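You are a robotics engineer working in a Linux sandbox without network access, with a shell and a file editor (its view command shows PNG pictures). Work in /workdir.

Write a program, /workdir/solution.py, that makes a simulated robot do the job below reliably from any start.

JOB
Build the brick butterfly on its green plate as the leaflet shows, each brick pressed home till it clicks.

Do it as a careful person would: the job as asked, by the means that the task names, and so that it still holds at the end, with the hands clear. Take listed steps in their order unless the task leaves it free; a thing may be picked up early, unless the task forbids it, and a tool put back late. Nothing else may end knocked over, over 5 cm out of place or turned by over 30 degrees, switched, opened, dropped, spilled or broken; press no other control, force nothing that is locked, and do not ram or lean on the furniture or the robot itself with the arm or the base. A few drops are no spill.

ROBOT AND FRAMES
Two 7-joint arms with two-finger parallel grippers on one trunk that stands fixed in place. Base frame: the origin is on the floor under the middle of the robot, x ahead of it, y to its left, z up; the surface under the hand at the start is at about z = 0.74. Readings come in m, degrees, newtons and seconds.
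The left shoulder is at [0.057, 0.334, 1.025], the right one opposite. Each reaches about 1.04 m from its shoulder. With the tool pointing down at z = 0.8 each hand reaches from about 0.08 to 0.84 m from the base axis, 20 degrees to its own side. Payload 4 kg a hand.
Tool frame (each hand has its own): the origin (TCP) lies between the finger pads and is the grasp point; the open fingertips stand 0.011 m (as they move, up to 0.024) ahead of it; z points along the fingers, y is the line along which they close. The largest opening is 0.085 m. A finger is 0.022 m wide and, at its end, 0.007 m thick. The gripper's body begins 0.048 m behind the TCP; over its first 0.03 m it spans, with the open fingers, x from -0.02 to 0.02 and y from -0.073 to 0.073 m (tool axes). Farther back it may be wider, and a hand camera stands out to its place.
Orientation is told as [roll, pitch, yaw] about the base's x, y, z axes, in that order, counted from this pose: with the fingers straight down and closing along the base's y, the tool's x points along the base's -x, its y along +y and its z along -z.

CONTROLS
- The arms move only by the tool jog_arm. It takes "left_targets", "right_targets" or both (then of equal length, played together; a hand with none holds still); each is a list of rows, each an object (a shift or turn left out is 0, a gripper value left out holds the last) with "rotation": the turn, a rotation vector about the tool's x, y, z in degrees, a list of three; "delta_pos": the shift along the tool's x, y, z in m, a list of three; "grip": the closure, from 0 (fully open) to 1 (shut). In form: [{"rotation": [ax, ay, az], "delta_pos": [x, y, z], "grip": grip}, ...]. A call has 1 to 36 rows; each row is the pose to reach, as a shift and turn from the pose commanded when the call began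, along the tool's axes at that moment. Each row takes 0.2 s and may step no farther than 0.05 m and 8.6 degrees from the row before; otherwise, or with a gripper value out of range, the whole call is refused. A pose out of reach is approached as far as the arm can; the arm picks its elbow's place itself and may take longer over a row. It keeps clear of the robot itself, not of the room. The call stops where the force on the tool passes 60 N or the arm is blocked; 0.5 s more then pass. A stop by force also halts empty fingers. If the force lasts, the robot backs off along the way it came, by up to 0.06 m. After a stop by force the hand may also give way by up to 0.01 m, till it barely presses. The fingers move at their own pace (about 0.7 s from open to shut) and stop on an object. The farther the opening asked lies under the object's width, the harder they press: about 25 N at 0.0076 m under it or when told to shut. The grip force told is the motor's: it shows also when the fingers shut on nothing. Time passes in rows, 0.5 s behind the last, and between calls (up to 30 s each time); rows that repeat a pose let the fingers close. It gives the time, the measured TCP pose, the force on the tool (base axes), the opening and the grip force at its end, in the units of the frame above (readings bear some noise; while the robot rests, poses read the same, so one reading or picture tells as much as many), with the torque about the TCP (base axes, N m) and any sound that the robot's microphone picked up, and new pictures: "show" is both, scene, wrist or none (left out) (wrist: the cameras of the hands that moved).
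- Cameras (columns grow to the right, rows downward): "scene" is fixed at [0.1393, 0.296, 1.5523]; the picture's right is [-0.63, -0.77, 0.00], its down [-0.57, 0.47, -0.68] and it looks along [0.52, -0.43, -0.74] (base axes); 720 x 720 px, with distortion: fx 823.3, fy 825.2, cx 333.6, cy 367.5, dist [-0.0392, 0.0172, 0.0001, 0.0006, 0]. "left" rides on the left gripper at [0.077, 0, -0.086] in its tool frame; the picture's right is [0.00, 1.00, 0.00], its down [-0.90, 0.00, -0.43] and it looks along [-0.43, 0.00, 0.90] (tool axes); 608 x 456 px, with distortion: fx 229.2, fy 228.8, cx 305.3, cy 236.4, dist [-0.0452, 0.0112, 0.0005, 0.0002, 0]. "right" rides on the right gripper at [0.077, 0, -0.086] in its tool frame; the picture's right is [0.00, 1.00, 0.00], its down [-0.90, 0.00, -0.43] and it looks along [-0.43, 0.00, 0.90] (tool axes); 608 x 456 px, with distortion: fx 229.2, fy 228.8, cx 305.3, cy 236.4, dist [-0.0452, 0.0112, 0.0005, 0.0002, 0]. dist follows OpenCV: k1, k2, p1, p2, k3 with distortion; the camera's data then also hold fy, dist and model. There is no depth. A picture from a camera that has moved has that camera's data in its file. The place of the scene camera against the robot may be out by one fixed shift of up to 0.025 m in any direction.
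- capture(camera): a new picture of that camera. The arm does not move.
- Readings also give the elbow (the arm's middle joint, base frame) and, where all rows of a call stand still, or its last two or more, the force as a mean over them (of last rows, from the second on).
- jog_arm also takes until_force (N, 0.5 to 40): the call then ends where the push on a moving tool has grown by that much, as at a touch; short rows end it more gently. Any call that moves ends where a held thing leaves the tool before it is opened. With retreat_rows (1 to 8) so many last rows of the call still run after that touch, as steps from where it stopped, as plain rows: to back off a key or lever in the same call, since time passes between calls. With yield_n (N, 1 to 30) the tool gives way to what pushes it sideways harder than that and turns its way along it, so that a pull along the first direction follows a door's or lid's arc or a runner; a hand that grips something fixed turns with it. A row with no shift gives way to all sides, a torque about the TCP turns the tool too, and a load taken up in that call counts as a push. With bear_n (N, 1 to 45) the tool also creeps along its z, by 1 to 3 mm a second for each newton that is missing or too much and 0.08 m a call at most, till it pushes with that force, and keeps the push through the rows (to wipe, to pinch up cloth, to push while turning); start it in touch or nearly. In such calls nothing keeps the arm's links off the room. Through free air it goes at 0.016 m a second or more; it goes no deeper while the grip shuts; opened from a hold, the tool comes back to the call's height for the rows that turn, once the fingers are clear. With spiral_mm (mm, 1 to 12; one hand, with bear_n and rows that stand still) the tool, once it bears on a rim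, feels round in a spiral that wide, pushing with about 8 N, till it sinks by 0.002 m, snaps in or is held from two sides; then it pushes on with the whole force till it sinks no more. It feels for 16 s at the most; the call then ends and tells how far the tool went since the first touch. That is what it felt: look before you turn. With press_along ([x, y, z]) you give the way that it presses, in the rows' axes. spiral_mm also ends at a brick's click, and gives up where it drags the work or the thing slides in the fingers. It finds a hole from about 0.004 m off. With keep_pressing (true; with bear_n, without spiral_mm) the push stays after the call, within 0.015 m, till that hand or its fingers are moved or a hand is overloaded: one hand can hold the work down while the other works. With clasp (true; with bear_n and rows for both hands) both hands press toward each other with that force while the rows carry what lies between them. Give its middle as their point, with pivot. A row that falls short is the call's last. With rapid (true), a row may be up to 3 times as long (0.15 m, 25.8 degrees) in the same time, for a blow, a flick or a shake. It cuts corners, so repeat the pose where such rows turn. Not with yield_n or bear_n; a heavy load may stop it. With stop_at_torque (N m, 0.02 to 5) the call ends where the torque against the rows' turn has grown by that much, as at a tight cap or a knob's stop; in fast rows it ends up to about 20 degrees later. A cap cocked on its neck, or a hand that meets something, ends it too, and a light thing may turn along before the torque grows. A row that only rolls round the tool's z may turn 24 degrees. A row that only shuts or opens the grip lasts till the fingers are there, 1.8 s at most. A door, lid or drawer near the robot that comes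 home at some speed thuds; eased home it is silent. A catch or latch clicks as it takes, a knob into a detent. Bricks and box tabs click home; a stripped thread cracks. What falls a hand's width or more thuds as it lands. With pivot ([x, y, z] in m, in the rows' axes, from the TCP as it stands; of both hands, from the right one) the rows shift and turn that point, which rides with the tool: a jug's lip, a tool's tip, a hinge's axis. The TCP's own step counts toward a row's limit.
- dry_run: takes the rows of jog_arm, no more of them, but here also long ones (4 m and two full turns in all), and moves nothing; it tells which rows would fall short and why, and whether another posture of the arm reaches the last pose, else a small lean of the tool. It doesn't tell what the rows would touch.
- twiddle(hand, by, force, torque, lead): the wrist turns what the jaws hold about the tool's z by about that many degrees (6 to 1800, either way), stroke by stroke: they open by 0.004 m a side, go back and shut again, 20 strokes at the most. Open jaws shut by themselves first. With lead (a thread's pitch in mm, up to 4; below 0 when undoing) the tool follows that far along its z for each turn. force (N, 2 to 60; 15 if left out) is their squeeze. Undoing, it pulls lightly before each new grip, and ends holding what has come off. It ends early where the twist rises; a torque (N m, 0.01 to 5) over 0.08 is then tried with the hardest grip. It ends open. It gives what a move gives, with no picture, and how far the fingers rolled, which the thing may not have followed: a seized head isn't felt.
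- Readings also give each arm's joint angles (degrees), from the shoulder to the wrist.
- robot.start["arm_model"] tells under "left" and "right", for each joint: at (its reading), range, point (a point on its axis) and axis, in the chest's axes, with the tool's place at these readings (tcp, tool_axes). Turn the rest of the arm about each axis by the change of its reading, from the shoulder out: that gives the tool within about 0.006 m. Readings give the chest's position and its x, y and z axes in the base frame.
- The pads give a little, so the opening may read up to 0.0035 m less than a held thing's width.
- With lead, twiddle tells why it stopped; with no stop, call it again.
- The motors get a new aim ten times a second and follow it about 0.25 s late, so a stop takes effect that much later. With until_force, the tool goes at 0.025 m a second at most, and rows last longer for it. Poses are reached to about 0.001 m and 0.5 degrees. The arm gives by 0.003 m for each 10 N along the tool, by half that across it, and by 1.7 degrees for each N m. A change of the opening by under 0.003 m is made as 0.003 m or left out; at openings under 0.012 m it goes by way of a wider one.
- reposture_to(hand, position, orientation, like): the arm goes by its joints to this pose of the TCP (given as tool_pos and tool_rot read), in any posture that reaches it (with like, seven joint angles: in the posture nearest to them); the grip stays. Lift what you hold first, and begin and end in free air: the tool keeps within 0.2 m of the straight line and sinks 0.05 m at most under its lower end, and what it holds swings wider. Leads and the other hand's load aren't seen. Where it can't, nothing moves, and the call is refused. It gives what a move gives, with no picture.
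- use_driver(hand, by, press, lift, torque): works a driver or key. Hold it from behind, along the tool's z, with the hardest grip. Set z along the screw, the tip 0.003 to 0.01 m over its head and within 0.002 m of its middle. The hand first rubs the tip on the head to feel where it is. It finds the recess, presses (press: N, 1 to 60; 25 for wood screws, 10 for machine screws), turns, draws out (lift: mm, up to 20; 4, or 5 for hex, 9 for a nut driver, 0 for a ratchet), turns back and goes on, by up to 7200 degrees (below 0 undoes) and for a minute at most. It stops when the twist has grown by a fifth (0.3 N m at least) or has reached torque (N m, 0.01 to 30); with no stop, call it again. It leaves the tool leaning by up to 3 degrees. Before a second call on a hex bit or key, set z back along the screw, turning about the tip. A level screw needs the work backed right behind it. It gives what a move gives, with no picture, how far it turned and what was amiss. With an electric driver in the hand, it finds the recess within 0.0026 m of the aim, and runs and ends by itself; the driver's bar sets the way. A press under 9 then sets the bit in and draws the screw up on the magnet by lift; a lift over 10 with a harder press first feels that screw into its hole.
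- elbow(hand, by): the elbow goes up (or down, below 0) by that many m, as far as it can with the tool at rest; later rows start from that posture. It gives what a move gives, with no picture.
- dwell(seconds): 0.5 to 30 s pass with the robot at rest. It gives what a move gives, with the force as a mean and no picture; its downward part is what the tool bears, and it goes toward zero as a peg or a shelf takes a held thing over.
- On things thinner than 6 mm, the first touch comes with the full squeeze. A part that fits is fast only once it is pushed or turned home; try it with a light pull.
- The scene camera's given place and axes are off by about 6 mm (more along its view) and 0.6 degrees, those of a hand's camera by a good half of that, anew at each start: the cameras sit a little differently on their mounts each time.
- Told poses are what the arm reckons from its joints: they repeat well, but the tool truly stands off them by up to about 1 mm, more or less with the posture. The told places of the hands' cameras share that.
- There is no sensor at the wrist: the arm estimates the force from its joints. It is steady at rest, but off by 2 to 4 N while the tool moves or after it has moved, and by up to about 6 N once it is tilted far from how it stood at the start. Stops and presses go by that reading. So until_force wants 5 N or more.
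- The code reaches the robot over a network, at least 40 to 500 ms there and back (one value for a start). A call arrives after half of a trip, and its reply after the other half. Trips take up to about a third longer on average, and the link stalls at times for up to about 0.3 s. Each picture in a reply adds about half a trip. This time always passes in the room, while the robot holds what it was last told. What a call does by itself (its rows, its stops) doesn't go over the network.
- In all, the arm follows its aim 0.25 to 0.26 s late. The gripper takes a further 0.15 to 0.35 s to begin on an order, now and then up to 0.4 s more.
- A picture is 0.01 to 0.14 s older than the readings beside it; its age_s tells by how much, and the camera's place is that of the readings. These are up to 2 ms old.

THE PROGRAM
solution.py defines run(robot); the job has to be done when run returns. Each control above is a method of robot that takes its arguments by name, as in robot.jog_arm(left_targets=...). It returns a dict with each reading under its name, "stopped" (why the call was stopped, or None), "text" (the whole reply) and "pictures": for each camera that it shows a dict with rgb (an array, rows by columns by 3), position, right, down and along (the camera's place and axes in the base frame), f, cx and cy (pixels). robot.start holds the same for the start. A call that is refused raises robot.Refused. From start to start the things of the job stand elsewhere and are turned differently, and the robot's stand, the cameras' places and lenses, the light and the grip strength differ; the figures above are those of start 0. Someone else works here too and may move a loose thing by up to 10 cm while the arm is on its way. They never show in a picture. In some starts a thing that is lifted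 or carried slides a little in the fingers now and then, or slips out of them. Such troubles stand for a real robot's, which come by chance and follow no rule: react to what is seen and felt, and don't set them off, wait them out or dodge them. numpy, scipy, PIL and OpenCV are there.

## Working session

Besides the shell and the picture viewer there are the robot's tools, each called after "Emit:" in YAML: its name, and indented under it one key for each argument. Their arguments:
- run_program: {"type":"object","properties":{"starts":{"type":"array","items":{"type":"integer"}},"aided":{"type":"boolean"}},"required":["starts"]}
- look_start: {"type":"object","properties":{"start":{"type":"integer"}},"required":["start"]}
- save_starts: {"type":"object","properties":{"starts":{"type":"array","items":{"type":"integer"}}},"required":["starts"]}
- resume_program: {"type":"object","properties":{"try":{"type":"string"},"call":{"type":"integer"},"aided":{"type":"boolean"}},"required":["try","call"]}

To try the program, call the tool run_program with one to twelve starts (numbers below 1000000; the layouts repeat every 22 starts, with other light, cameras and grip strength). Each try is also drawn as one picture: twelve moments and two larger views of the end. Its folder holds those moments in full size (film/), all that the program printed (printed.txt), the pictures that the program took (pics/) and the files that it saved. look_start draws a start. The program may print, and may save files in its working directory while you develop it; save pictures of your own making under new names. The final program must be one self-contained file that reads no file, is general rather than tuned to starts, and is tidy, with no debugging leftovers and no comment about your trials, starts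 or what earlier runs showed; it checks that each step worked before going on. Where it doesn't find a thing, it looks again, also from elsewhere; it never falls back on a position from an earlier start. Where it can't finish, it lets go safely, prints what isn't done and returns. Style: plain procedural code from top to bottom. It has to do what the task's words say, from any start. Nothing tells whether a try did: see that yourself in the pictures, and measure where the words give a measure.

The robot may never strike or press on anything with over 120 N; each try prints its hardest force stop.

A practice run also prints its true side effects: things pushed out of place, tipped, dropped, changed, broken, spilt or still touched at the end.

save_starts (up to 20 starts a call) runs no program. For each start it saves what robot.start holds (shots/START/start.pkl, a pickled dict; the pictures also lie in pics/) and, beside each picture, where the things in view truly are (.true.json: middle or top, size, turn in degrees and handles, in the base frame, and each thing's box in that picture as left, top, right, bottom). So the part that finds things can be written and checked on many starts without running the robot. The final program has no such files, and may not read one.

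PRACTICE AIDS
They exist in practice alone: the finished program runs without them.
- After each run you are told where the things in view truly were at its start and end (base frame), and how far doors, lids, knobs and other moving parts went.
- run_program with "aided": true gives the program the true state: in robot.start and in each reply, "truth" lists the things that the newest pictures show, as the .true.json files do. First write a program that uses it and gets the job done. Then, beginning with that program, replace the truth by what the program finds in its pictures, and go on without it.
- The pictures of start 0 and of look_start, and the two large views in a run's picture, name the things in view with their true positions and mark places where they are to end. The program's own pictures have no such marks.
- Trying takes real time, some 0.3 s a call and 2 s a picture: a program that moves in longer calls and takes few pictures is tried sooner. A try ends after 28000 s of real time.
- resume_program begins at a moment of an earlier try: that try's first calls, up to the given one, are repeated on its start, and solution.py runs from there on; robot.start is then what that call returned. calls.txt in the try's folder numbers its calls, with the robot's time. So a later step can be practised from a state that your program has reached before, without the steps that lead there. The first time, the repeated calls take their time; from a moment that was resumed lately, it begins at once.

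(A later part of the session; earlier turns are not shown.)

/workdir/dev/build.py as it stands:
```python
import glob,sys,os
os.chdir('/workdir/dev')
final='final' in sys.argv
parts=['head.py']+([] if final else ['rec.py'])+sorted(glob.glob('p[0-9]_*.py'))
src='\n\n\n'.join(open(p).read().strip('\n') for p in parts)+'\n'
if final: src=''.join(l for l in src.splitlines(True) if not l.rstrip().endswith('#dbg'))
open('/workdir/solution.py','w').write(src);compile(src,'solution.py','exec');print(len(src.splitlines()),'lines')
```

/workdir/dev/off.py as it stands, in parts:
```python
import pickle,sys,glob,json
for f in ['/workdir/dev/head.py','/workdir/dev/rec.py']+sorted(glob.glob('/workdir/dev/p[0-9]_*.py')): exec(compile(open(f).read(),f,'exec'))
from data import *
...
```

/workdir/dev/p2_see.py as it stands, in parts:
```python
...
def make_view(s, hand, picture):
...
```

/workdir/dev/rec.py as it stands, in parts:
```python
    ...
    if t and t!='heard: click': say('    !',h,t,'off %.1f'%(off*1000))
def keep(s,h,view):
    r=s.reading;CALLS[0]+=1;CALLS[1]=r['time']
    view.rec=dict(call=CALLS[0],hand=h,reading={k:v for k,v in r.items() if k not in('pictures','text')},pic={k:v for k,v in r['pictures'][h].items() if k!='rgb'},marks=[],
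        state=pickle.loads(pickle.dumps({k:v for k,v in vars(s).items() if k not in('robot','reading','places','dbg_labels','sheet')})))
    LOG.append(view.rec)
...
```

```bash
cd /workdir && cat dev/p4_move.py dev/p5_survey.py dev/p6_find.py
```

```text
def tool(s, hand):
    R = Rotation.from_euler("xyz", s.reading[hand + "_tool_rot"], degrees=True).as_matrix()
    return frame(s.reading[hand + "_tool_pos"], R @ np.diag([-1.0, 1.0, -1.0]))


def bearing(s, hand, p):
    d = p[:2] - s.shoulder[hand][:2]
    return np.degrees(np.arctan2(d[1], d[0]))


def radius(s, hand, p):
    return norm(p[..., :2] - s.shoulder[hand][:2], axis=-1)


def heading_of(T):
    return np.degrees(np.arctan2(T[0, 1], -T[1, 1]))


def reachable(s, hand, T):
    return norm(T[:3, 3] - WRIST * T[:3, 2] - s.shoulder[hand]) < REACH + 0.005


def path(s, hand, goals, step):
    """Poses one row apart through the goals; the wrist turns the way that keeps it off its stop."""
    poses, A = [], s.aim[hand]
    ha = nearest(heading_of(A), bearing(s, hand, A[:3, 3]) + s.wrist_sign[hand] * s.reading[hand + "_joint angles"][6])
    for B in goals:
        hb = nearest(heading_of(B), bearing(s, hand, B[:3, 3]))
        ta, tb = (frame(R=(turn("z", -h) @ T)[:3, :3]) for h, T in ((ha, A), (hb, B)))
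        tilt, shift = six(inv(ta) @ tb), B[:3, 3] - A[:3, 3]
        angle = np.hypot(hb - ha, np.degrees(norm(tilt)))
        n = max(1, int(np.ceil(max(norm(shift) / step, angle / 8))))
        for k in np.arange(1, n + 1) / n:
            poses.append(flat(*(A[:3, 3] + k * shift), ha + k * (hb - ha)) @ ta @ nudge(k * tilt))
        A, ha = B, hb
    return poses


def move(s, hand, *goals, step=0.04, rest=1, opening=None, **options):
    """Move through the goals. Returns whether the hand got there without being stopped or falling short."""
    poses = path(s, hand, goals, step)
    poses += [poses[-1] if poses else s.aim[hand]] * rest
    while poses:
        back = inv(s.aim[hand])
        steps = [six(back @ T) for T in poses[:36]]
        count = next((k for k, v in enumerate(steps) if norm(v[3:]) > 2.9), len(steps))
        rows = [{"delta_pos": v[:3].tolist(), "rotation": np.degrees(v[3:]).tolist()} for v in steps[:count]]
        if opening is not None:
            rows[0]["grip"] = float(np.clip(1 - opening / FULL_OPENING, 0, 1))
        s.aim[hand], poses = poses[count - 1], poses[count:]
        s.reading = s.robot.jog_arm(**{hand + "_targets": rows}, **options)
        s.clicked |= "click" in s.reading["text"]
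        note(s, hand)  #dbg
        off = six(inv(s.aim[hand]) @ tool(s, hand))
        in_air = bool(goals) and not options
        if s.reading["stopped"] or in_air and (norm(off[:3]) > 0.002 or norm(off[3:]) > 0.02):
            s.aim[hand] = tool(s, hand)
            return False
        if in_air:
            s.aim[hand] = s.aim[hand] @ nudge(0.2 * off)
    return True


def sink(s, hand, z, force=7, step=0.005):
    """Lower the hand to the height z, or till it meets something. Returns how far above z it stands."""
    goal = raised(s.aim[hand], z - s.aim[hand][2, 3])
    if not move(s, hand, goal, step=step, until_force=force):
        s.aim[hand] = raised(goal, s.aim[hand][2, 3] - z)
    return tool(s, hand)[2, 3] - z


def lift(s, hand, dz, step=0.01):
    move(s, hand, raised(s.aim[hand], dz), step=step)


def set_fingers(s, hand, opening):
    move(s, hand, opening=opening, rest=2)
    return s.reading[hand + "_width"]


def drawn_in(s, hand, T):
    """The nearest place to T where the hand may turn any way."""
    p, shoulder = T[:3, 3].copy(), s.shoulder[hand]
    p[:2] = shoulder[:2] + (p - shoulder)[:2] * min(1, REACH / radius(s, hand, p))
    p[1] = np.clip(p[1], -0.55, 0.55)
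    return frame(p, T[:3, :3])


def travel(s, hand, goal, opening=None):
    """Go to a pose, as low as the bricks and the model allow, after the other hand has made room."""
    if s.working not in (None, hand):
        park(s, s.working)
    s.working = hand
    for _ in range(3):
        stops = [s.aim[hand], drawn_in(s, hand, s.aim[hand]), drawn_in(s, hand, goal), goal]
        z = s.table + BODY + STUD_HEIGHT + 0.05
        if s.plate is not None:
            line = np.vstack([np.linspace(A[:2, 3], B[:2, 3], 40) for A, B in zip(stops, stops[1:])])
            if norm(line - s.plate[:2, 3], axis=1).min() < 0.16:
                z = max(z, s.table + model_height(s) + 0.05)
        if move(s, hand, *[raised(T, max(0, z - T[2, 3])) for T in stops], goal, opening=opening, rest=2):
            return True
    return False


def park(s, hand):
    x, y, _ = s.shoulder[hand]
    s.working = None
    travel(s, hand, hand_pose(x + 0.36, 1.35 * y, s.table + 0.26, 0))
    s.working = None


def look(s, hand):
    s.reading = s.robot.capture(camera=hand)
    view = make_view(s, hand, s.reading["pictures"][hand])
    keep(s, hand, view)  #dbg
    return view


def leaned(s, hand, point, heading, ahead, leans=(0, 15, 25, 35, 45)):
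    """The most upright pose within reach that has the point so far ahead of the TCP, or None."""
    poses = (hand_pose(*point, heading, lean) @ frame((0, 0, -ahead)) for lean in leans)
    return next((T for T in poses if reachable(s, hand, T)), None)
def patches(mask, bridge=1):
    numbers, count = ndimage.label(ndimage.binary_dilation(mask, iterations=bridge))
    numbers[~mask] = 0
    return [np.nonzero(numbers == k + 1) for k in range(count)]


def filled(mask):
    hull = cv2.convexHull(cv2.findNonZero(np.uint8(mask)))
    return cv2.fillConvexPoly(np.zeros(mask.shape, np.uint8), hull, 1) > 0


def map_table(s, views):
    """Find the table's front edge, the leaflet, and roughly the plate, in a plan pieced together from the pictures."""
    grid = floor_grid(np.arange(0.4, 1.06, CELL), np.arange(-0.85, 0.6, CELL), s.table + PLATE)
    layers = np.array([label_at(view, grid) for view in views])
    slant = np.array([norm(grid[..., :2] - view.T[:2, 3], axis=-1) for view in views])
    labels = np.take_along_axis(layers, (slant + (layers == HIDDEN)).argmin(0)[None], 0)[0]
    middle = labels[:, np.abs(grid[0, :, 1]) < 0.3]
    s.front = grid[np.argmax((middle == WOOD).sum(1) > 0.4 * middle.shape[1]), 0, 0]
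    printed = (labels == GREEN) & (grid[..., 0] > 0.9) & (np.abs(grid[..., 1]) < 0.45)
    sheet = np.zeros_like(printed)
    for cells in patches(labels > GREY, 2) if printed.any() else []:
        x, y = grid[cells][:, :2].T
        if len(x) > 30 and x.max() > 0.98 and x.min() > 0.75 and abs(y.mean() - np.median(grid[printed][:, 1])) < 0.36:
            sheet[cells] = True
    if sheet.any():
        columns = sheet.any(0)
        slope, offset = theilslopes(grid[sheet.argmax(0)[columns], 0, 0], grid[0, columns, 1], method="joint")[:2]
        sheet = filled(sheet & (grid[..., 0] > slope * grid[..., 1] + offset - 0.006))
    s.sheet = grid[sheet][:, :2]
    green = patches((labels == GREEN) & ~sheet & (grid[..., 0] > s.front), 2)
    square = [cells for cells in green if 0.008 < len(cells[0]) * CELL ** 2 < 0.032]
    s.dbg_labels = labels  #dbg
    return grid[max(square, key=lambda cells: len(cells[0]))].mean(0)[:2] if square else None


def colour_patches(s, view, colour, centre, radius):
    """Brick-sized patches of a colour around a place, as points at half a brick's height."""
    span = np.arange(-radius, radius, CELL)
    grid = floor_grid(centre[0] + span, centre[1] + span, s.table + 0.012)
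    least, most = (0.5e-4, 7e-4) if colour in (RED, WHITE) else (2.5e-4, 50e-4)
    mask = ndimage.binary_opening(label_at(view, grid) == colour, np.ones((2, 2)))
    return [grid[cells] for cells in patches(mask) if least < len(cells[0]) * CELL ** 2 < most]


def middle_of(points):
    return (points.min(0) + points.max(0)) / 2


def find_bricks(s, views):
    """Loose bricks on the table, each from the picture that shows it most nearly from above."""
    found, bricks = [], []
    taken = cKDTree(np.vstack([s.sheet, footprint("plate", s.plate)]))
    for view in views:
        for colour in (BLACK, WHITE, PURPLE, PINK, RED, ORANGE, YELLOW):
            for points in colour_patches(s, view, colour, view.T[:2, 3], 0.3):
                middle = middle_of(points)
                slant = norm(middle[:2] - view.T[:2, 3])
                ring = label_at(view, middle + circle(norm(points - middle, axis=1).max() + 0.01, 40))
                if (slant < 0.27 and s.front < middle[0] < 1.0 and np.mean(ring == WOOD) > 0.35
                        and taken.query(middle[:2])[0] > 0.008):
                    small = len(points) * CELL ** 2 < (1.5e-4 if colour in (RED, WHITE) else 7e-4)
                    found.append((slant + 0.3 * small + 0.3 * np.mean(ring == HIDDEN) + (colour == WHITE) + 0.1 * (colour in (BLACK, YELLOW)), colour, points))
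    for _, colour, points in sorted(found, key=lambda item: item[0]):
        at = middle_of(points)[:2]
        if all(norm(other.cells - at, axis=1).min() > 0.012 and norm(points[:, :2] - other.at, axis=1).min() > 0.006
               for other in bricks):
            bricks.append(SimpleNamespace(colour=colour, kind=None, T=None, at=at, cells=points[:, :2]))
    return bricks


def footprint(kind, T):
    """Points spread over the ground that a part covers."""
    a, b = (np.linspace(-1, 1, 4 * n + 1) * (n * PITCH / 2 - GAP) for n in STUDS[kind])
    return apply(T, floor_grid(a, b, 0).reshape(-1, 3))[:, :2]
def model_parts(s):
    return [("plate", np.eye(4))] + [(place.kind, place.T) for place in s.built]


def model_height(s):
    return max(T[2, 3] + hull_points(kind)[:, 2].max() for kind, T in model_parts(s))


def misfits(s, view, T, others=()):
    """How many cells of the plate, and of a ring around it, show another colour than the model has there."""
    cells = floor_grid(*[(np.arange(12) - 5.5) * PITCH] * 2, 0).reshape(-1, 3)
    wanted = np.where(np.abs(cells).max(1) < 5 * PITCH, GREEN, WOOD)
    cells[wanted == GREEN, 2] = PLATE
    for place in s.built:
        inside = np.all(np.abs(apply(inv(place.T), cells)[:, :2]) < np.array(STUDS[place.kind]) * PITCH / 2, axis=1)
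        wanted[inside], cells[inside, 2] = place.colour, place.T[2, 3] + BODY
        if place.kind == "slope":
            cells[inside & (apply(inv(place.T), cells)[:, 0] > 0), 2] -= (BODY - LIP) / 2
    points = apply(T, cells)
    seen = unobstructed(view, points, [(kind, T @ local) for kind, local in model_parts(s)] + list(others))
    labels = label_at(view, points)
    wrong = np.where(wanted == WOOD, labels == GREEN,
                     (labels != wanted) & ((labels >= GREEN) | (labels == WOOD) & (wanted == GREEN)))
    return int(np.sum(wrong & seen & ~((wanted == ORANGE) & (labels == YELLOW))))


def track_plate(s, view, T, others=(), sigma=(0.005, 0.005, 0.0005, 0.003, 0.003, 0.05)):
    """The plate's pose in a picture, from a guess that is within a few millimetres; None if it isn't there."""
    parts = model_parts(s)
    model = visible_edges(view, parts, T, others)
    if len(model[0]) < 100:
        return None
    few = [column[::max(1, len(column) // 250)] for column in model]
    span = np.arange(-0.006, 0.0061, 0.0012)
    T = best_of(view, few, [T @ flat(x, y, 0, yaw) for x in span for y in span for yaw in (-3, -1.5, 0, 1.5, 3)])
    T, share = fit(view, visible_edges(view, parts, T, others), T, sigma)
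    wrong = misfits(s, view, T, others)
    say("  plate", show(T), "share %.2f" % share, "wrong", wrong)  #dbg
    mark(view, visible_edges(view, parts, T, others), T)  #dbg
    return T if share > 0.45 and wrong <= 4 else None


def level(s, T):
    return flat(T[0, 3], T[1, 3], s.table, yaw_of(T))


def find_plate(s, view, near, yaw):
    """The plate's pose from its green outline; of its four turns, the one that suits the bricks on it and `yaw`."""
    span = np.arange(-0.22, 0.22, 0.001)
    grid = floor_grid(near[0] + span, near[1] + span, s.table + PLATE)
    for cells in sorted(patches(label_at(view, grid) == GREEN, 6), key=lambda cells: -len(cells[0]))[:2]:
        centre, size, angle = cv2.minAreaRect(np.float32(grid[cells][:, :2]))
        say("  green square", centre, size, angle)  #dbg
        if np.abs(np.array(size) - 10 * PITCH).max() < 0.012:
            poses = [flat(*centre, s.table, nearest(angle, yaw, 90) + more) for more in (0, 90, -90, 180)]
            T = track_plate(s, view, min(poses, key=lambda T: misfits(s, view, T)))
            return None if T is None else level(s, T)
    return None


def overview(s, near, yaw):
    """Look down on the plate, from more than one place if need be, and note where it lies."""
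    hand = s.builder
    for back, side, height in ((0.085, 0, 0.13), (0.1, 0.04, 0.2), (0.12, -0.06, 0.24)):
        travel(s, hand, drawn_in(s, hand, hand_pose(near[0] - back, near[1] + side, s.table + height, 0, 25)))
        view = look(s, hand)
        T = find_plate(s, view, near, yaw)
        if T is not None:
            s.plate = T
            return view
    return None


def survey(s):
    """Look the whole table over from above, and note the plate and the loose bricks."""
    views, near, far = [], (0.5, 20), (0.68, 30)
    sway = 0.03 * (s.surveys % 3 - 1) * (s.surveys > 0)
    s.surveys += 1
    for hand, stops in (("left", [(near, 0.08), (far, 0.08), (far, 0.3), (near, 0.3)]),
                        ("right", [(near, -0.34), (near, -0.52), (far, -0.52), (far, -0.34), (far, -0.13), (near, -0.13)])):
        for (x, lean), y in stops:
            travel(s, hand, hand_pose(x, y + sway, s.table + 0.22, 0, lean), opening=FULL_OPENING)
            views.append(look(s, hand))
    centre = map_table(s, views)
    if centre is None:
        return False
    s.builder = s.builder or min(s.shoulder, key=lambda hand: radius(s, hand, centre))
    if overview(s, centre, 0 if s.plate is None else yaw_of(s.plate)) is None:
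        return False
    s.loose = find_bricks(s, views)
    s.span = min([b.at[1] for b in s.loose] + [s.span[0]]), max([b.at[1] for b in s.loose] + [s.span[1]])
    say("survey", len(s.loose), "front", s.front, [(LABELS[b.colour], (b.at * 1000).round()) for b in s.loose])  #dbg
    return True


def silhouette_matches(view, colour, kind, poses):
    """For each pose, how well its outline covers the colour once it is shifted over the table, and that shifted pose."""
    worth = np.full(len(LABELS), -1, np.float32)
    worth[[HIDDEN, GREY, EDGE, BLACK, WHITE]] = 0, 0.2, 0.1, 0, 0.3
    worth[YELLOW] = 0.5 if colour == ORANGE else -1
    worth[colour] = 1
    middle = poses[0][:3, 3] + (0, 0, BODY / 2)
    per_metre = (project(view, middle + np.eye(3)[:2] * 1e-3) - project(view, middle)).T / 1e-3
    play = int(0.014 * norm(per_metre, axis=0).max())
    margin = 400
    picture = np.pad(worth[view.labels], margin)
    matches = []
    for T in poses:
        uv = project(view, apply(T, hull_points(kind))).clip(-100, np.array(view.labels.shape[::-1]) + 100)
        (u, v), (w, h) = uv.min(0).astype(int), np.ptp(uv, axis=0).astype(int) + 2
        stencil = cv2.fillConvexPoly(np.zeros((h, w), np.float32), cv2.convexHull(np.int32((uv - (u, v)) * 16)), 1, cv2.LINE_8, 4)
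        window = picture[margin + v - play:margin + v + h + play, margin + u - play:margin + u + w + play]
        _, score, _, at = cv2.minMaxLoc(cv2.matchTemplate(window, stencil, cv2.TM_CCORR))
        shift = np.linalg.solve(per_metre, np.array(at) - play)
        matches.append((score / abs(np.linalg.det(per_metre)), frame((*shift, 0)) @ T))
    return matches


def stud_contrast(view, kind, T):
    """How clearly each stud's rim shows."""
    model = [column[edges(kind)[3]] for column in (edges(kind)[0], edges(kind)[1], edges(kind)[3])]
    seen = (label_at(view, apply(T, model[0].mean(1))) != HIDDEN).reshape(-1, 12)
    return (edge_contrast(view, model, T).clip(-40, 40).reshape(-1, 12) * seen).sum(1) / np.maximum(seen.sum(1), 6)


def identify(s, view, colour, at):
    """The kind and pose of the upright brick of that colour at about that place, or None."""
    readings = []
    for kind in sorted({place.kind for place in s.places if place.colour == colour}):
        yaws = [0] if kind == "round" else np.arange(0, SYMMETRY[kind], 5)
        matches = silhouette_matches(view, colour, kind, [flat(*at, s.table, yaw) for yaw in yaws])
        first = max(range(len(matches)), key=lambda k: matches[k][0])
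        for k in range(first, first + len(matches), 18):
            cover, T = max((matches[j % len(matches)] for j in range(k - 3, k + 4)), key=lambda match: match[0])
            model = visible_edges(view, [(kind, np.eye(4))], T)
            if len(model[0]) < 10:
                continue
            span = np.arange(-0.003, 0.0031, 0.001)
            T = best_of(view, model, [T @ flat(x, y, 0, yaw) for x in span for y in span for yaw in (-5, 0, 5)])
            turnable = 1e-4 if kind == "round" else 0.2
            T, share = fit(view, visible_edges(view, [(kind, np.eye(4))], T), T, (0.005, 0.005, 0.001, 0.004, 0.004, turnable))
            readings.append(SimpleNamespace(kind=kind, T=T, cover=cover, share=share, studs=stud_contrast(view, kind, T)))
    if not readings:
        return None
    clear = max(max(r.studs.mean() for r in readings), 2)
    for r in readings:
        r.score = np.sum(np.minimum(r.studs / clear, 1) - 0.4) + 4 * r.share + r.cover / 4e-4
    best = max(readings, key=lambda r: r.score)
    say("  identify", LABELS[colour], *["| %s %s sc %.1f cov %.1f sh %.2f st %s" % (r.kind, show(r.T)[[0, 1, 2, 5]].round(1), r.score, r.cover * 1e4, r.share, r.studs.round().astype(int)) for r in sorted(readings, key=lambda r: -r.score)[:2]])  #dbg
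    mark(view, visible_edges(view, [(best.kind, np.eye(4))], best.T), best.T)  #dbg
    area = np.prod(STUDS[best.kind]) * PITCH ** 2
    return best if best.share > 0.5 and best.cover > 0.3 * area and best.studs.mean() > 1.5 else None


def note_brick(s, brick, kind, T):
    brick.kind, brick.T, brick.at, brick.cells = kind, level(s, T), T[:2, 3], footprint(kind, T)


def inspect(s, hand, brick, heading):
    """Look at a loose brick from close by, and note its kind and pose. Returns whether it is there."""
    pose = leaned(s, hand, (*brick.at, s.table + 0.012), heading, 0.065)
    if pose is None or not travel(s, hand, pose @ frame((-0.02, 0, 0)), opening=FULL_OPENING):
        return False
    seen = identify(s, look(s, hand), brick.colour, brick.at)
    if seen is not None:
        note_brick(s, brick, seen.kind, seen.T)
    return seen is not None


def calibrate(s):
    """Find how the building hand's camera really sits on its mount, by looking at the plate from several sides."""
    hand, sights = s.builder, []
    ahead = bearing(s, hand, s.plate[:3, 3])
    for along, side, height, heading in ((0, 0.04, 0.1, 90), (-0.05, -0.04, 0.085, 0), (0, 0.04, 0.085, 0), (0, -0.04, 0.1, -90)):
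        x, y, z = apply(flat(*s.plate[:3, 3], ahead), np.array([along, side, height]))
        travel(s, hand, hand_pose(x, y, z, ahead + heading), opening=FULL_OPENING)
        view = look(s, hand)
        T = track_plate(s, view, s.plate, sigma=(0.01, 0.01, 0.01, 0.03, 0.03, 0.05))
        if T is None:
            return False
        sights.append((view.T @ inv(s.mount[hand]), inv(view.T) @ T))

    def errors(x):
        plate = inv(s.plate @ flat(x[6], x[7], 0, x[8]))
        misses = [six(plate @ camera @ nudge(x[:6]) @ seen) * np.repeat([1000, 200], 3) for camera, seen in sights]
        return np.r_[np.ravel(misses), x[:3] * 50, x[3:6] * 30]

    x = least_squares(errors, np.zeros(9), x_scale=[0.001] * 8 + [1]).x
    say("calibration", x[:3] * 1000, np.degrees(x[3:6]), "worst", np.abs(errors(x)).max())  #dbg
    if np.abs(errors(x)).max() > 1.5:
        return False
    s.mount[hand], s.plate = nudge(x[:6]), s.plate @ flat(x[6], x[7], 0, x[8])
    s.calibrated.append(hand)
    return True
```

```bash
cd /workdir && cat dev/p7_handle.py dev/p8_build.py
```

```text
def obstacles(s, without=None):
    """Points on top of all that stands on the table, and along the limits of the room that is known to be free."""
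    tops = [(brick.cells, BODY + STUD_HEIGHT) for brick in s.loose if brick is not without]
    tops += [(footprint(kind, s.plate @ T), T[2, 3] + hull_points(kind)[:, 2].max()) for kind, T in model_parts(s)]
    sheet = s.sheet[::7]
    tops += [(sheet + (height * np.tan(np.radians(30)), 0), height + 0.01) for height in (0, 0.03, 0.06, 0.1, 0.15)]
    tops += [(np.c_[np.arange(0.4, 1, 0.01), np.full(60, y)], 0.3) for y in (s.span[0] - 0.1, s.span[1] + 0.1)]
    return np.vstack([np.c_[points, np.full(len(points), s.table + height)] for points, height in tops])


def clearance(points, G, opening):
    """The gap between the points and all that the hand sweeps on its way straight down to G."""
    body = [(x, y, z) for x in (-0.045, 0.045) for y in (-0.06, 0.06) for z in (-0.08, -0.2)]
    camera = [(x, y, z) for x in (0, 0.105) for y in (-0.035, 0.035) for z in (-0.07, -0.13)]
    near, gap = points[norm(points[:, :2] - G[:2, 3], axis=1) < 0.2], 0.01
    for solid in finger_solids(opening) + [np.array(body), np.array(camera)]:
        solid = apply(G, solid)
        planes = ConvexHull(np.vstack([solid, solid + (0, 0, 0.4)])).equations
        gap = min(gap, (near @ planes[:, :3].T + planes[:, 3]).max(1).min(initial=1))
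    return gap


def grip_width(kind, axis):
    return 2 * STUD_RADIUS if axis == "studs" else STUDS[kind][axis == "y"] * PITCH - 2 * GAP


def grip_pose(s, hand, brick, axis, heading, building):
    """Where the hand stands to take the brick. To build it stays upright and leaves the brick's lower part free."""
    tip = fingertip(grip_width(brick.kind, axis))
    if axis == "studs":
        return leaned(s, hand, apply(brick.T, np.array([-PITCH / 2, 0, BODY + 0.0003])), heading, tip, (0,))
    if building:
        return leaned(s, hand, brick.T[:3, 3] + (0, 0, 0.0082), heading, tip, (0,))
    G = leaned(s, hand, brick.T[:3, 3] + (0, 0, 0.013), heading, tip - 0.006)
    if G is not None:
        G = raised(G, brick.T[2, 3] + 0.0025 - apply(G, finger_solids(grip_width(brick.kind, axis))[0])[:, 2].min())
    return G


def strain(s, hand, G):
    """How near a pose comes to the wrist's stop, from 0 (far from it) to 1."""
    return (abs(nearest(heading_of(G) - bearing(s, hand, G[:3, 3]), 0)) / 180) ** 4


def best_grip(s, hands, brick, place=None):
    """The easiest grip with room for the fingers: one that suits the brick's place, or else any."""
    points, grips = obstacles(s, brick), []
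    axes = "y" if brick.kind == "round" else "xy" if place is None or brick.kind == "2x2" else [place.grip]
    for hand in hands:
        for axis in axes:
            first = yaw_of(brick.T) + (0 if axis == "y" else 90)
            for heading in first + np.arange(0, 360, 20 if brick.kind == "round" else 180):
                G = grip_pose(s, hand, brick, axis, heading, place is not None)
                if G is None or strain(s, hand, G) > 0.6:
                    continue
                cost = np.degrees(np.arccos(min(1, -G[2, 2]))) / 45 + strain(s, hand, G) + 0.8 * (hand != s.builder)
                if place is not None and brick.kind == "slope":
                    cost += strain(s, hand, s.plate @ place.T @ inv(brick.T) @ G)
                cost += 0.8 * (brick.kind == "slope" and axis == "x")
                for play in (0.008, 0.005, 0.003):
                    opening = grip_width(brick.kind, axis) + 2 * play
                    gap = clearance(points, G, opening)
                    if gap > 0.001:
                        grips.append(SimpleNamespace(hand=hand, G=G, axis=axis, opening=opening,
                                                     cost=cost + (0.008 - play) * 150 + max(0, 0.005 - gap) * 150))
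    return min(grips, key=lambda grip: grip.cost, default=None)


def holding(s, held):
    return abs(s.reading[held.hand + "_width"] - held.width) < 0.004


def pick(s, brick, grip, place=None):
    """Take a brick off the table. Returns what the hand holds, or None."""
    hand, kind = grip.hand, brick.kind
    if not inspect(s, hand, brick, heading_of(grip.G)) or brick.kind != kind:
        brick.T = None
        return None
    heading = heading_of(grip.G)
    if kind != "round":
        heading = nearest(yaw_of(brick.T), heading, 90)
    G = grip_pose(s, hand, brick, grip.axis, heading, place is not None)
    if G is None or abs(heading - heading_of(grip.G)) > 15:
        return None
    move(s, hand, raised(G, max(0.03, s.aim[hand][2, 3] - G[2, 3])), raised(G, 0.024), opening=grip.opening, rest=4)
    short = sink(s, hand, G[2, 3])
    held = SimpleNamespace(hand=hand, brick=brick, width=grip_width(kind, grip.axis), opening=grip.opening,
                           T=inv(raised(G, short)) @ (flat(*brick.T[:3, 3], heading) if kind == "round" else brick.T))
    if short < 0.003:
        set_fingers(s, hand, 0)
    say("  pick", hand, grip.axis, show(G), "short %.1f" % (short * 1000), "width", s.reading[hand + "_width"], s.reading[hand + "_finger_force"])  #dbg
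    if short >= 0.003 or not holding(s, held):
        set_fingers(s, hand, grip.opening)
        lift(s, hand, 0.04)
        brick.T = None
        return None
    s.loose.remove(brick)
    s.held = held
    lift(s, hand, 0.035)
    return held


def free_spot(s, held, keep_out):
    """A tool pose that sets the held brick down with room around it, within the builder's reach if there is one."""
    hand, start = held.hand, s.aim[held.hand]
    points = np.vstack([obstacles(s)[:, :2], *keep_out])
    spots = floor_grid(np.arange(s.front + 0.035, 0.8, 0.008), np.arange(s.span[0], s.span[1], 0.008), s.table).reshape(-1, 3)
    room = cKDTree(points).query(spots[:, :2])[0] - norm(corners(held.brick.kind)[:, :2], axis=1).max()
    beyond = np.maximum(0, radius(s, s.builder, spots) - (REACH - 0.015))
    cost = (40 * np.maximum(0, 0.022 - room) + 6 * np.maximum(0, 0.035 - room) + 0.5 * (beyond > 0) + 3 * beyond
            + 0.3 * norm(spots[:, :2] - start[:2, 3], axis=1) + 3 * np.maximum(0, 0.16 - norm(spots - s.plate[:3, 3], axis=1)))
    points, B = obstacles(s), start @ held.T
    upright = frame(R=Rotation.align_vectors([[0, 0, 1]], [B[:3, 2]])[0].as_matrix() @ B[:3, :3]) @ inv(held.T)
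    for k in np.argsort(cost)[:np.sum(room > 0.006)]:
        for more in (0, 30, -30, 60, -60, 90):
            G = frame(spots[k]) @ turn("z", bearing(s, hand, spots[k]) + more - heading_of(upright)) @ upright
            if room[k] > 0.006 and reachable(s, hand, G) and clearance(points, G, held.opening) > 0.003:
                return G
    return None


def put_down(s, held, keep_out=()):
    """Set the held brick on a free part of the table and let go."""
    hand, G = held.hand, free_spot(s, held, keep_out)
    if G is None:
        raise Stuck("there is no free place on the table")
    travel(s, hand, raised(G, 0.03))
    if holding(s, held):
        short = sink(s, hand, G[2, 3] - 0.001)
        say("  put down", show(G), "short %.1f" % (short * 1000))  #dbg
        note_brick(s, held.brick, held.brick.kind, G @ held.T)
        s.loose.append(held.brick)
    set_fingers(s, hand, held.opening)
    s.held = None
    lift(s, hand, 0.04)


def examine(s, brick):
    """Make sure that the brick's kind and pose are known; one that isn't where it was seen is struck off."""
    if brick.T is None:
        hand = s.builder if radius(s, s.builder, brick.at) < 0.8 else min(s.shoulder, key=lambda h: radius(s, h, brick.at))
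        if not any(inspect(s, hand, brick, bearing(s, hand, brick.at) + more) for more in (0, 35 if brick.at[1] < 0 else -35)):
            s.loose.remove(brick)
            s.stale = True
    return brick.T is not None


def ferry(s, brick, keep_out=()):
    """Move a brick to a free place nearer to the building hand."""
    grip = best_grip(s, s.shoulder, brick)
    say("ferry", LABELS[brick.colour], brick.kind, brick.at, grip and (grip.hand, grip.axis, grip.opening, grip.cost))  #dbg
    if grip is None:
        return False
    held = pick(s, brick, grip)
    if held is not None:
        put_down(s, held, [*keep_out, brick.cells])
    return True


def fetch(s, place):
    """Get a brick for that place into the building hand, held as the place needs it."""
    for _ in range(25):
        bricks = [b for b in s.loose if b.colour == place.colour and b.kind in (None, place.kind)]
        if s.stale or not bricks:
            resurvey(s)
            continue
        brick = min(bricks, key=lambda b: radius(s, s.builder, b.at))
        if not examine(s, brick) or brick.kind != place.kind:
            continue
        grip = best_grip(s, [s.builder], brick, place)
        if grip is not None:
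            if pick(s, brick, grip, place) is not None:
                return s.held
        elif not ferry(s, brick):
            neighbour = min((b for b in s.loose if b is not brick), key=lambda b: norm(b.at - brick.at), default=None)
            if neighbour is not None and examine(s, neighbour):
                ferry(s, neighbour)
    raise Stuck("no brick for it could be picked up")


def resurvey(s):
    s.stale = False
    if s.surveys > 14 or not any(survey(s) for _ in range(3)):
        raise Stuck("the plate or a brick can't be found")


def furthest_place(s, T):
    return radius(s, s.builder, apply(T, np.array([place.T[:3, 3] for place in s.places[len(s.built):]]))).max()


def swept(s, shift):
    return np.vstack([footprint("plate", s.plate)[::3] + k * shift for k in np.linspace(0, 1, 2 + int(norm(shift) / 0.02))])


def in_the_way(s, shift):
    area = cKDTree(swept(s, shift))
    return [brick for brick in s.loose if area.query(brick.cells)[0].min() < 0.014]


def touch_plate(s):
    """Rest the fingertips on the free rows of the plate. Returns their height over the plate's studs, or None."""
    hand, top = s.builder, apply(s.plate, np.array([-4.3 * PITCH, 0, PLATE + STUD_HEIGHT]))
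    G = leaned(s, hand, top, yaw_of(s.plate), fingertip(0.04))
    if G is None:
        G = leaned(s, hand, top, bearing(s, hand, top), fingertip(0.04))
    if G is None:
        return None
    G = raised(G, top[2] - apply(G, finger_solids(0.04)[0])[:, 2].min())
    travel(s, hand, raised(G, 0.025), opening=0.04)
    return sink(s, hand, G[2, 3] - 0.01, step=0.003) - 0.01


def bring_plate(s):
    """Slide the plate to where the hand can build on it upright, after clearing the bricks from its way."""
    for _ in range(20):
        if furthest_place(s, s.plate) < REACH + 0.005:
            return
        if s.stale:
            resurvey(s)
            continue
        shifts = floor_grid(np.arange(-0.24, 0.01, 0.01), np.arange(-0.2, 0.2, 0.02), 0).reshape(-1, 3)
        edge = apply(s.plate, corners("plate"))[:, 0].min() - s.front
        shifts = [v[:2] for v in shifts if edge + v[0] > 0.01 and furthest_place(s, frame(v) @ s.plate) < REACH - 0.01]
        if not shifts:
            break
        shift = min(sorted(shifts, key=norm)[:60], key=lambda v: norm(v) + 0.05 * len(in_the_way(s, v)))
        blocking = sorted(in_the_way(s, shift), key=lambda b: -norm(b.at - s.plate[:2, 3]))
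        say("bring plate", shift, len(blocking))  #dbg
        if blocking:
            any(not examine(s, brick) or ferry(s, brick, [swept(s, shift)]) for brick in blocking)
            continue
        before = s.plate[:2, 3]
        if overview(s, before, yaw_of(s.plate)) is None or norm(s.plate[:2, 3] - before) > 0.01:
            s.stale = True
            continue
        height = touch_plate(s)
        if height is not None and abs(height) < 0.005:
            pressed = raised(s.aim[s.builder], -0.004)
            move(s, s.builder, pressed, frame((*shift, 0)) @ pressed, step=0.006, yield_n=30)
        lift(s, s.builder, 0.04)
        s.stale = overview(s, before + shift, yaw_of(s.plate)) is None
    raise Stuck("the plate couldn't be brought within reach")
def see_held(s, view, held):
    """Measure how the brick sits in the fingers. Returns whether it is there and square enough to be set."""
    kind, part = held.brick.kind, [(held.brick.kind, held.T)]
    model = visible_edges(view, part, view.tool)
    if len(model[0]) < 10:
        return False
    shifts = [(x, 0, z) for x in np.arange(-0.005, 0.0051, 0.001) for z in np.arange(-0.004, 0.0041, 0.001)]
    start = best_of(view, model, [view.tool @ frame(v) for v in shifts])
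    free, share = fit(view, model, start, (0.005, 0.0005, 0.005, 0.005, 0.1, 0.01))
    slide = six(inv(view.tool @ held.T) @ free @ held.T)
    firm, firm_share = fit(view, model, view.tool, (0.002, 0.0005, 0.0003, 0.004, 0.006, 0.008))
    say("  held free", slide[:3] * 1000, np.degrees(slide[3:]), "%.2f" % share, "firm", six(inv(view.tool) @ firm @ held.T)[:3] * 1000, np.degrees(six(inv(view.tool) @ firm)[3:]), "%.2f" % firm_share)  #dbg
    slid = share > firm_share + 0.1 or abs(slide[2]) > 0.0015 and share > firm_share
    T, share = (free, share) if slid else (firm, firm_share)
    mark(view, model, T)  #dbg
    held.seen = inv(view.tool) @ T @ held.T
    if slid:
        held.T = held.seen
    return share > 0.45 and -held.seen[2, 2] > np.cos(np.radians(3)) and abs(slide[2]) < 0.003 + (not slid)


def standoff(s, place):
    """A small shift away from the bricks that the new one will stand next to, in the plate's frame."""
    def box(p):
        points = apply(p.T, corners(p.kind))
        return points.min(0), points.max(0)

    away, (low, high) = np.zeros(3), box(place)
    for other in s.built:
        other_low, other_high = box(other)
        gaps = np.maximum(low - other_high, other_low - high)
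        if gaps.max() < 0.001 and np.sum(gaps < -0.005) == 2 and gaps[2] < -0.005:
            away[gaps.argmax()] += np.sign(low - other_low)[gaps.argmax()]
    return 0.002 * np.sign(away)


def seat_pose(s, place, held, shift=(0, 0, 0)):
    """The tool pose that has the held brick in its place, or so far from it along the plate's axes."""
    turns = np.arange(0, 360, 45 if place.kind == "round" else 180 if place.kind != "slope" else 360)
    return s.plate @ frame(shift) @ place.T @ turn("z", held.turn) @ inv(held.seen)


def choose_turn(s, place, held):
    """Of the ways round that the brick fits its place with the fingers where they have room, take the easiest."""
    across = abs(held.T[1, 1]) > 0.7
    first = 90 if place.kind == "2x2" and not across else 0

    def effort(angle):
        held.turn = angle
        return strain(s, held.hand, seat_pose(s, place, held))

    held.turn = min([0] if place.kind == "slope" else [first, first + 180], key=effort)


def sight(s, place, held):
    """Measure the plate and the held brick in one picture. Returns what is amiss, if anything."""
    view = look(s, held.hand)
    if not holding(s, held):
        return "lost"
    if not see_held(s, view, held):
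        return "askew"
    T = track_plate(s, view, s.plate, [(place.kind, view.tool @ held.seen)])
    if T is None:
        return "moved"
    s.plate = T
    return None


SEARCH = [(0, 0), (0, 0), (0.6, 0), (-0.6, 0), (0, 0.6), (0, -0.6), (0.8, 0.8), (-0.8, -0.8), (0.8, -0.8), (-0.8, 0.8)]


def press_home(s, place, held):
    """Set the held brick on its place and press till it clicks. Returns what was amiss, if anything."""
    hand, held.seen = held.hand, held.T
    choose_turn(s, place, held)
    above = max(model_height(s) - place.T[2, 3], STUD_HEIGHT) + 0.008
    travel(s, hand, seat_pose(s, place, held, standoff(s, place) + (0, 0, above)))
    amiss = sight(s, place, held)
    for dx, dy in np.array(SEARCH) / 1000:
        if amiss:
            return amiss
        hover = STUD_HEIGHT + 0.004 + (BODY if place.grip == "studs" else 0)
        goal = seat_pose(s, place, held, standoff(s, place) + (0, 0, hover))
        move(s, hand, raised(goal, max(0, s.aim[hand][2, 3] - goal[2, 3])))
        if s.aim[hand][2, 3] > goal[2, 3] + 0.001 and sink(s, hand, goal[2, 3]) > 0.002:
            lift(s, hand, 0.01)
            amiss = sight(s, place, held)
            continue
        amiss = sight(s, place, held)
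        if amiss:
            return amiss
        seat = seat_pose(s, place, held, (dx, dy, 0))
        s.clicked = False
        move(s, hand, raised(seat, hover - 0.001))
        off = apply(inv(s.plate @ place.T), (tool(s, hand) @ held.seen)[:3, 3])  #dbg
        height = sink(s, hand, seat[2, 3] - 0.006, step=0.002) - 0.006
        first = height, s.clicked, apply(inv(s.plate @ place.T), (tool(s, hand) @ held.seen)[:3, 3])  #dbg
        if not s.clicked and height < 0.0055:
            height = sink(s, hand, seat[2, 3] - 0.025, force=32, step=0.002) - 0.025
        say("  PRESS", place.kind, (dx, dy), "off", off[:2] * 1000, first[2][:2] * 1000, "h1 %.1f %s h2 %.1f" % (first[0] * 1000, first[1], height * 1000), "CLICK" if s.clicked else "miss")  #dbg
        if s.clicked:
            move(s, hand, raised(s.aim[hand], tool(s, hand)[2, 3] - s.aim[hand][2, 3]), until_force=20)
            return None
        move(s, hand, raised(seat, hover), step=0.005)
    return "no click"


def add_brick(s, place):
    """Fetch a brick, press it home, let go and check it."""
    for _ in range(6):
        bring_plate(s)
        held = fetch(s, place)
        amiss = press_home(s, place, held)
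        say("result", amiss)  #dbg
        if amiss is None:
            set_fingers(s, held.hand, held.width + 0.007)
            s.held = None
            s.built.append(place)
            lift(s, held.hand, 0.03, step=0.006)
            if overview(s, s.plate[:2, 3], yaw_of(s.plate)) is None:
                resurvey(s)
            return
        lift(s, held.hand, 0.03)
        if amiss == "lost":
            s.held = None
        else:
            if amiss == "moved":
                overview(s, s.plate[:2, 3], yaw_of(s.plate))
            put_down(s, held)
        s.stale = s.stale or amiss in ("lost", "moved")
    raise Stuck("the brick didn't go home")


def prepare(s):
    """Find everything, bring the plate within reach, and measure the table's height and the camera's mount."""
    resurvey(s)
    for _ in range(3):
        bring_plate(s)
        height = touch_plate(s)
        say("touch", height)  #dbg
        lift(s, s.builder, 0.04)
        if height is not None and abs(height) < 0.005:
            s.table += height
            s.plate = level(s, s.plate)
            if calibrate(s):
                return
        resurvey(s)
    raise Stuck("the plate couldn't be measured")


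def run(robot):
    arms = robot.start["arm_model"]
    s = SimpleNamespace(robot=robot, reading=robot.start, table=TABLE, plate=None, builder=None, working=None, held=None,
                        built=[], loose=[], calibrated=[], balance={}, surveys=0, stale=False, clicked=False, span=(-0.5, 0.3))
    s.shoulder = {hand: np.add(robot.start["chest position"], arms[hand]["point"][1]) for hand in ("left", "right")}
    s.wrist_sign = {hand: np.sign(arms[hand]["axis"][6][2]) for hand in s.shoulder}
    s.aim = {hand: tool(s, hand) for hand in s.shoulder}
    s.mount = {hand: np.eye(4) for hand in s.shoulder}
    s.places = [SimpleNamespace(step=step, colour=LABELS.index(colour), kind=kind, grip=grip,
                                T=flat((4.5 - row) * PITCH, (4.5 - column) * PITCH, PLATE + layer * BODY, yaw))
                for step, colour, kind, column, row, layer, yaw, grip in LEAFLET]
    try:
        park(s, "right")
        prepare(s)
        for place in s.places:
            say("=====", len(s.built), LABELS[place.colour], place.kind)  #dbg
            add_brick(s, place)
        print("The butterfly is built.")
    except (Stuck, robot.Refused) as reason:
        print(f"Not done: {len(s.places) - len(s.built)} bricks are still missing, because {reason}.")
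    finally:  #dbg
        save()  #dbg
    park(s, s.working)
```

```bash
cd /workdir && python - <<'E'
import re
p='dev/p4_move.py';s=open(p).read()
s=s.replace('''    s.reading = s.robot.capture(camera=hand)
    view = make_view(s, hand, s.reading["pictures"][hand])
    keep(s, hand, view)  #dbg
''','''    picture = s.robot.capture(camera=hand)["pictures"][hand]
    view = make_view(s, hand, picture)
    keep(s, hand, view, picture)  #dbg
''')
open(p,'w').write(s)
p='dev/rec.py';s=open(p).read()
s=s.replace("def keep(s,h,view):","def keep(s,h,view,picture):").replace("r['pictures'][h].items()","picture.items()")
open(p,'w').write(s)
E
python dev/build.py; ls runs/013_start3 runs/013_start3/pics; cat runs/013_start3/calls.txt | cut -c1-200
```

```text
1172 lines
runs/013_start3:
calls.txt
film
film.png
log.pkl
pics
printed.txt
solution.py

runs/013_start3/pics:
000_left.json
000_left.png
000_right.json
000_right.png
000_scene.json
000_scene.png
007_left.json
007_left.png
1 5.2 s jog_arm
2 7.1 s jog_arm
3 12.5 s jog_arm
4 14.3 s jog_arm
5 14.5 s capture
```

View /workdir/start0/pics/000_scene.png

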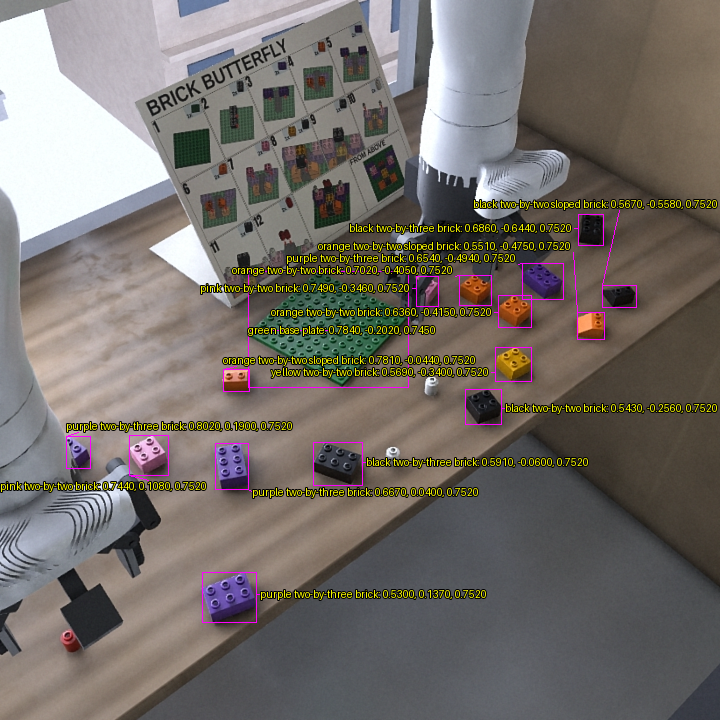

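Emit:
run_program:
  starts: [3,14]

```text
start 3: the program ran to its end; ended at 674 s after 353 calls; force stops 0; side effects: none; picture: runs/014_start3/film.png
truly, at the start (base frame, m): green base plate middle [0.703, -0.27, 0.745], turned -86.0 degrees; black two-by-three brick middle [0.751, 0.077, 0.752], turned -114.0 degrees; black two-by-three brick middle [0.565, -0.22, 0.752], turned 148.0 degrees; purple two-by-three brick middle [0.682, 0.006, 0.752], turned 156.0 degrees; purple two-by-three brick middle [0.658, 0.073, 0.752], turned -103.0 degrees; orange two-by-two brick middle [0.743, -0.613, 0.752], turned 53.0 degrees; orange two-by-two brick middle [0.649, -0.61, 0.752], turned 105.0 degrees; purple two-by-three brick middle [0.568, -0.496, 0.752], turned -155.0 degrees; purple two-by-three brick middle [0.542, -0.03, 0.752], turned -126.0 degrees; orange two-by-two sloped brick middle [0.61, -0.432, 0.752], turned 89.0 degrees; orange two-by-two sloped brick middle [0.712, 0.221, 0.752], turned -134.0 degrees; pink two-by-two brick middle [0.586, -0.594, 0.752], turned -50.0 degrees; pink two-by-two brick middle [0.661, -0.05, 0.752], turned 92.0 degrees; black two-by-two sloped brick middle [0.558, -0.338, 0.752], turned -17.0 degrees; yellow two-by-two brick middle [0.678, -0.545, 0.752], turned 51.0 degrees; black two-by-two brick middle [0.632, 0.175, 0.752], turned -162.0 degrees
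truly, at the end (base frame, m): green base plate middle [0.699, -0.27, 0.745], turned -85.0 degrees; black two-by-three brick middle [0.675, -0.273, 0.758], turned -175.0 degrees; black two-by-three brick middle [0.723, -0.268, 0.758], turned -175.0 degrees; purple two-by-three brick middle [0.742, -0.21, 0.758], turned 95.0 degrees; purple two-by-three brick middle [0.752, -0.322, 0.758], turned -85.0 degrees; orange two-by-two brick middle [0.67, -0.305, 0.758], turned 5.0 degrees; orange two-by-two brick middle [0.664, -0.241, 0.758], turned -175.0 degrees; purple two-by-three brick middle [0.711, -0.229, 0.758], turned -85.0 degrees; purple two-by-three brick middle [0.719, -0.309, 0.758], turned 95.0 degrees; orange two-by-two sloped brick middle [0.61, -0.432, 0.752], turned 89.0 degrees; orange two-by-two sloped brick middle [0.712, 0.221, 0.752], turned -134.0 degrees; pink two-by-two brick middle [0.586, -0.594, 0.752], turned -50.0 degrees; pink two-by-two brick middle [0.661, -0.05, 0.752], turned 92.0 degrees; black two-by-two sloped brick middle [0.558, -0.338, 0.752], turned -17.0 degrees; yellow two-by-two brick middle [0.678, -0.545, 0.752], turned 51.0 degrees; black two-by-two brick middle [0.632, 0.175, 0.752], turned -162.0 degrees
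Not done: 12 bricks are still missing, because the plate or a brick can't be found.

start 14: the program ran to its end; ended at 252 s after 115 calls; force stops 0; side effects: none; picture: runs/014_start14/film.png
truly, at the start (base frame, m): green base plate middle [0.651, -0.212, 0.745], turned 33.0 degrees; black two-by-three brick middle [0.642, 0.257, 0.752], turned -164.0 degrees; black two-by-three brick middle [0.605, -0.444, 0.752], turned 63.0 degrees; purple two-by-three brick middle [0.639, 0.131, 0.752], turned 153.0 degrees; purple two-by-three brick middle [0.568, 0.159, 0.752], turned 107.0 degrees; orange two-by-two brick middle [0.801, -0.514, 0.752], turned -63.0 degrees; orange two-by-two brick middle [0.675, -0.369, 0.752], turned -33.0 degrees; purple two-by-three brick middle [0.652, -0.668, 0.752], turned -95.0 degrees; purple two-by-three brick middle [0.585, -0.053, 0.752], turned -76.0 degrees; orange two-by-two sloped brick middle [0.873, -0.453, 0.752], turned 160.0 degrees; orange two-by-two sloped brick middle [0.838, 0.175, 0.752], turned 66.0 degrees; pink two-by-two brick middle [0.747, -0.36, 0.752], turned 71.0 degrees; pink two-by-two brick middle [0.516, 0.069, 0.752], turned -176.0 degrees; black two-by-two sloped brick middle [0.667, -0.598, 0.752], turned 7.0 degrees; yellow two-by-two brick middle [0.801, -0.057, 0.752], turned 149.0 degrees; black two-by-two brick middle [0.721, 0.196, 0.752], turned 5.0 degrees
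truly, at the end (base frame, m): green base plate middle [0.651, -0.212, 0.745], turned 33.0 degrees; black two-by-three brick middle [0.642, 0.257, 0.752], turned -164.0 degrees; black two-by-three brick middle [0.605, -0.444, 0.752], turned 63.0 degrees; purple two-by-three brick middle [0.639, 0.131, 0.752], turned 153.0 degrees; purple two-by-three brick middle [0.568, 0.159, 0.752], turned 107.0 degrees; orange two-by-two brick middle [0.801, -0.514, 0.752], turned -63.0 degrees; orange two-by-two brick middle [0.675, -0.369, 0.752], turned -33.0 degrees; purple two-by-three brick middle [0.652, -0.668, 0.752], turned -95.0 degrees; purple two-by-three brick middle [0.585, -0.053, 0.752], turned -76.0 degrees; orange two-by-two sloped brick middle [0.873, -0.453, 0.752], turned 160.0 degrees; orange two-by-two sloped brick middle [0.838, 0.175, 0.752], turned 66.0 degrees; pink two-by-two brick middle [0.747, -0.36, 0.752], turned 71.0 degrees; pink two-by-two brick middle [0.516, 0.069, 0.752], turned -176.0 degrees; black two-by-two sloped brick middle [0.667, -0.598, 0.752], turned 7.0 degrees; yellow two-by-two brick middle [0.801, -0.057, 0.752], turned 149.0 degrees; black two-by-two brick middle [0.721, 0.196, 0.752], turned 5.0 degrees
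Not done: 20 bricks are still missing, because the plate couldn't be measured.
```

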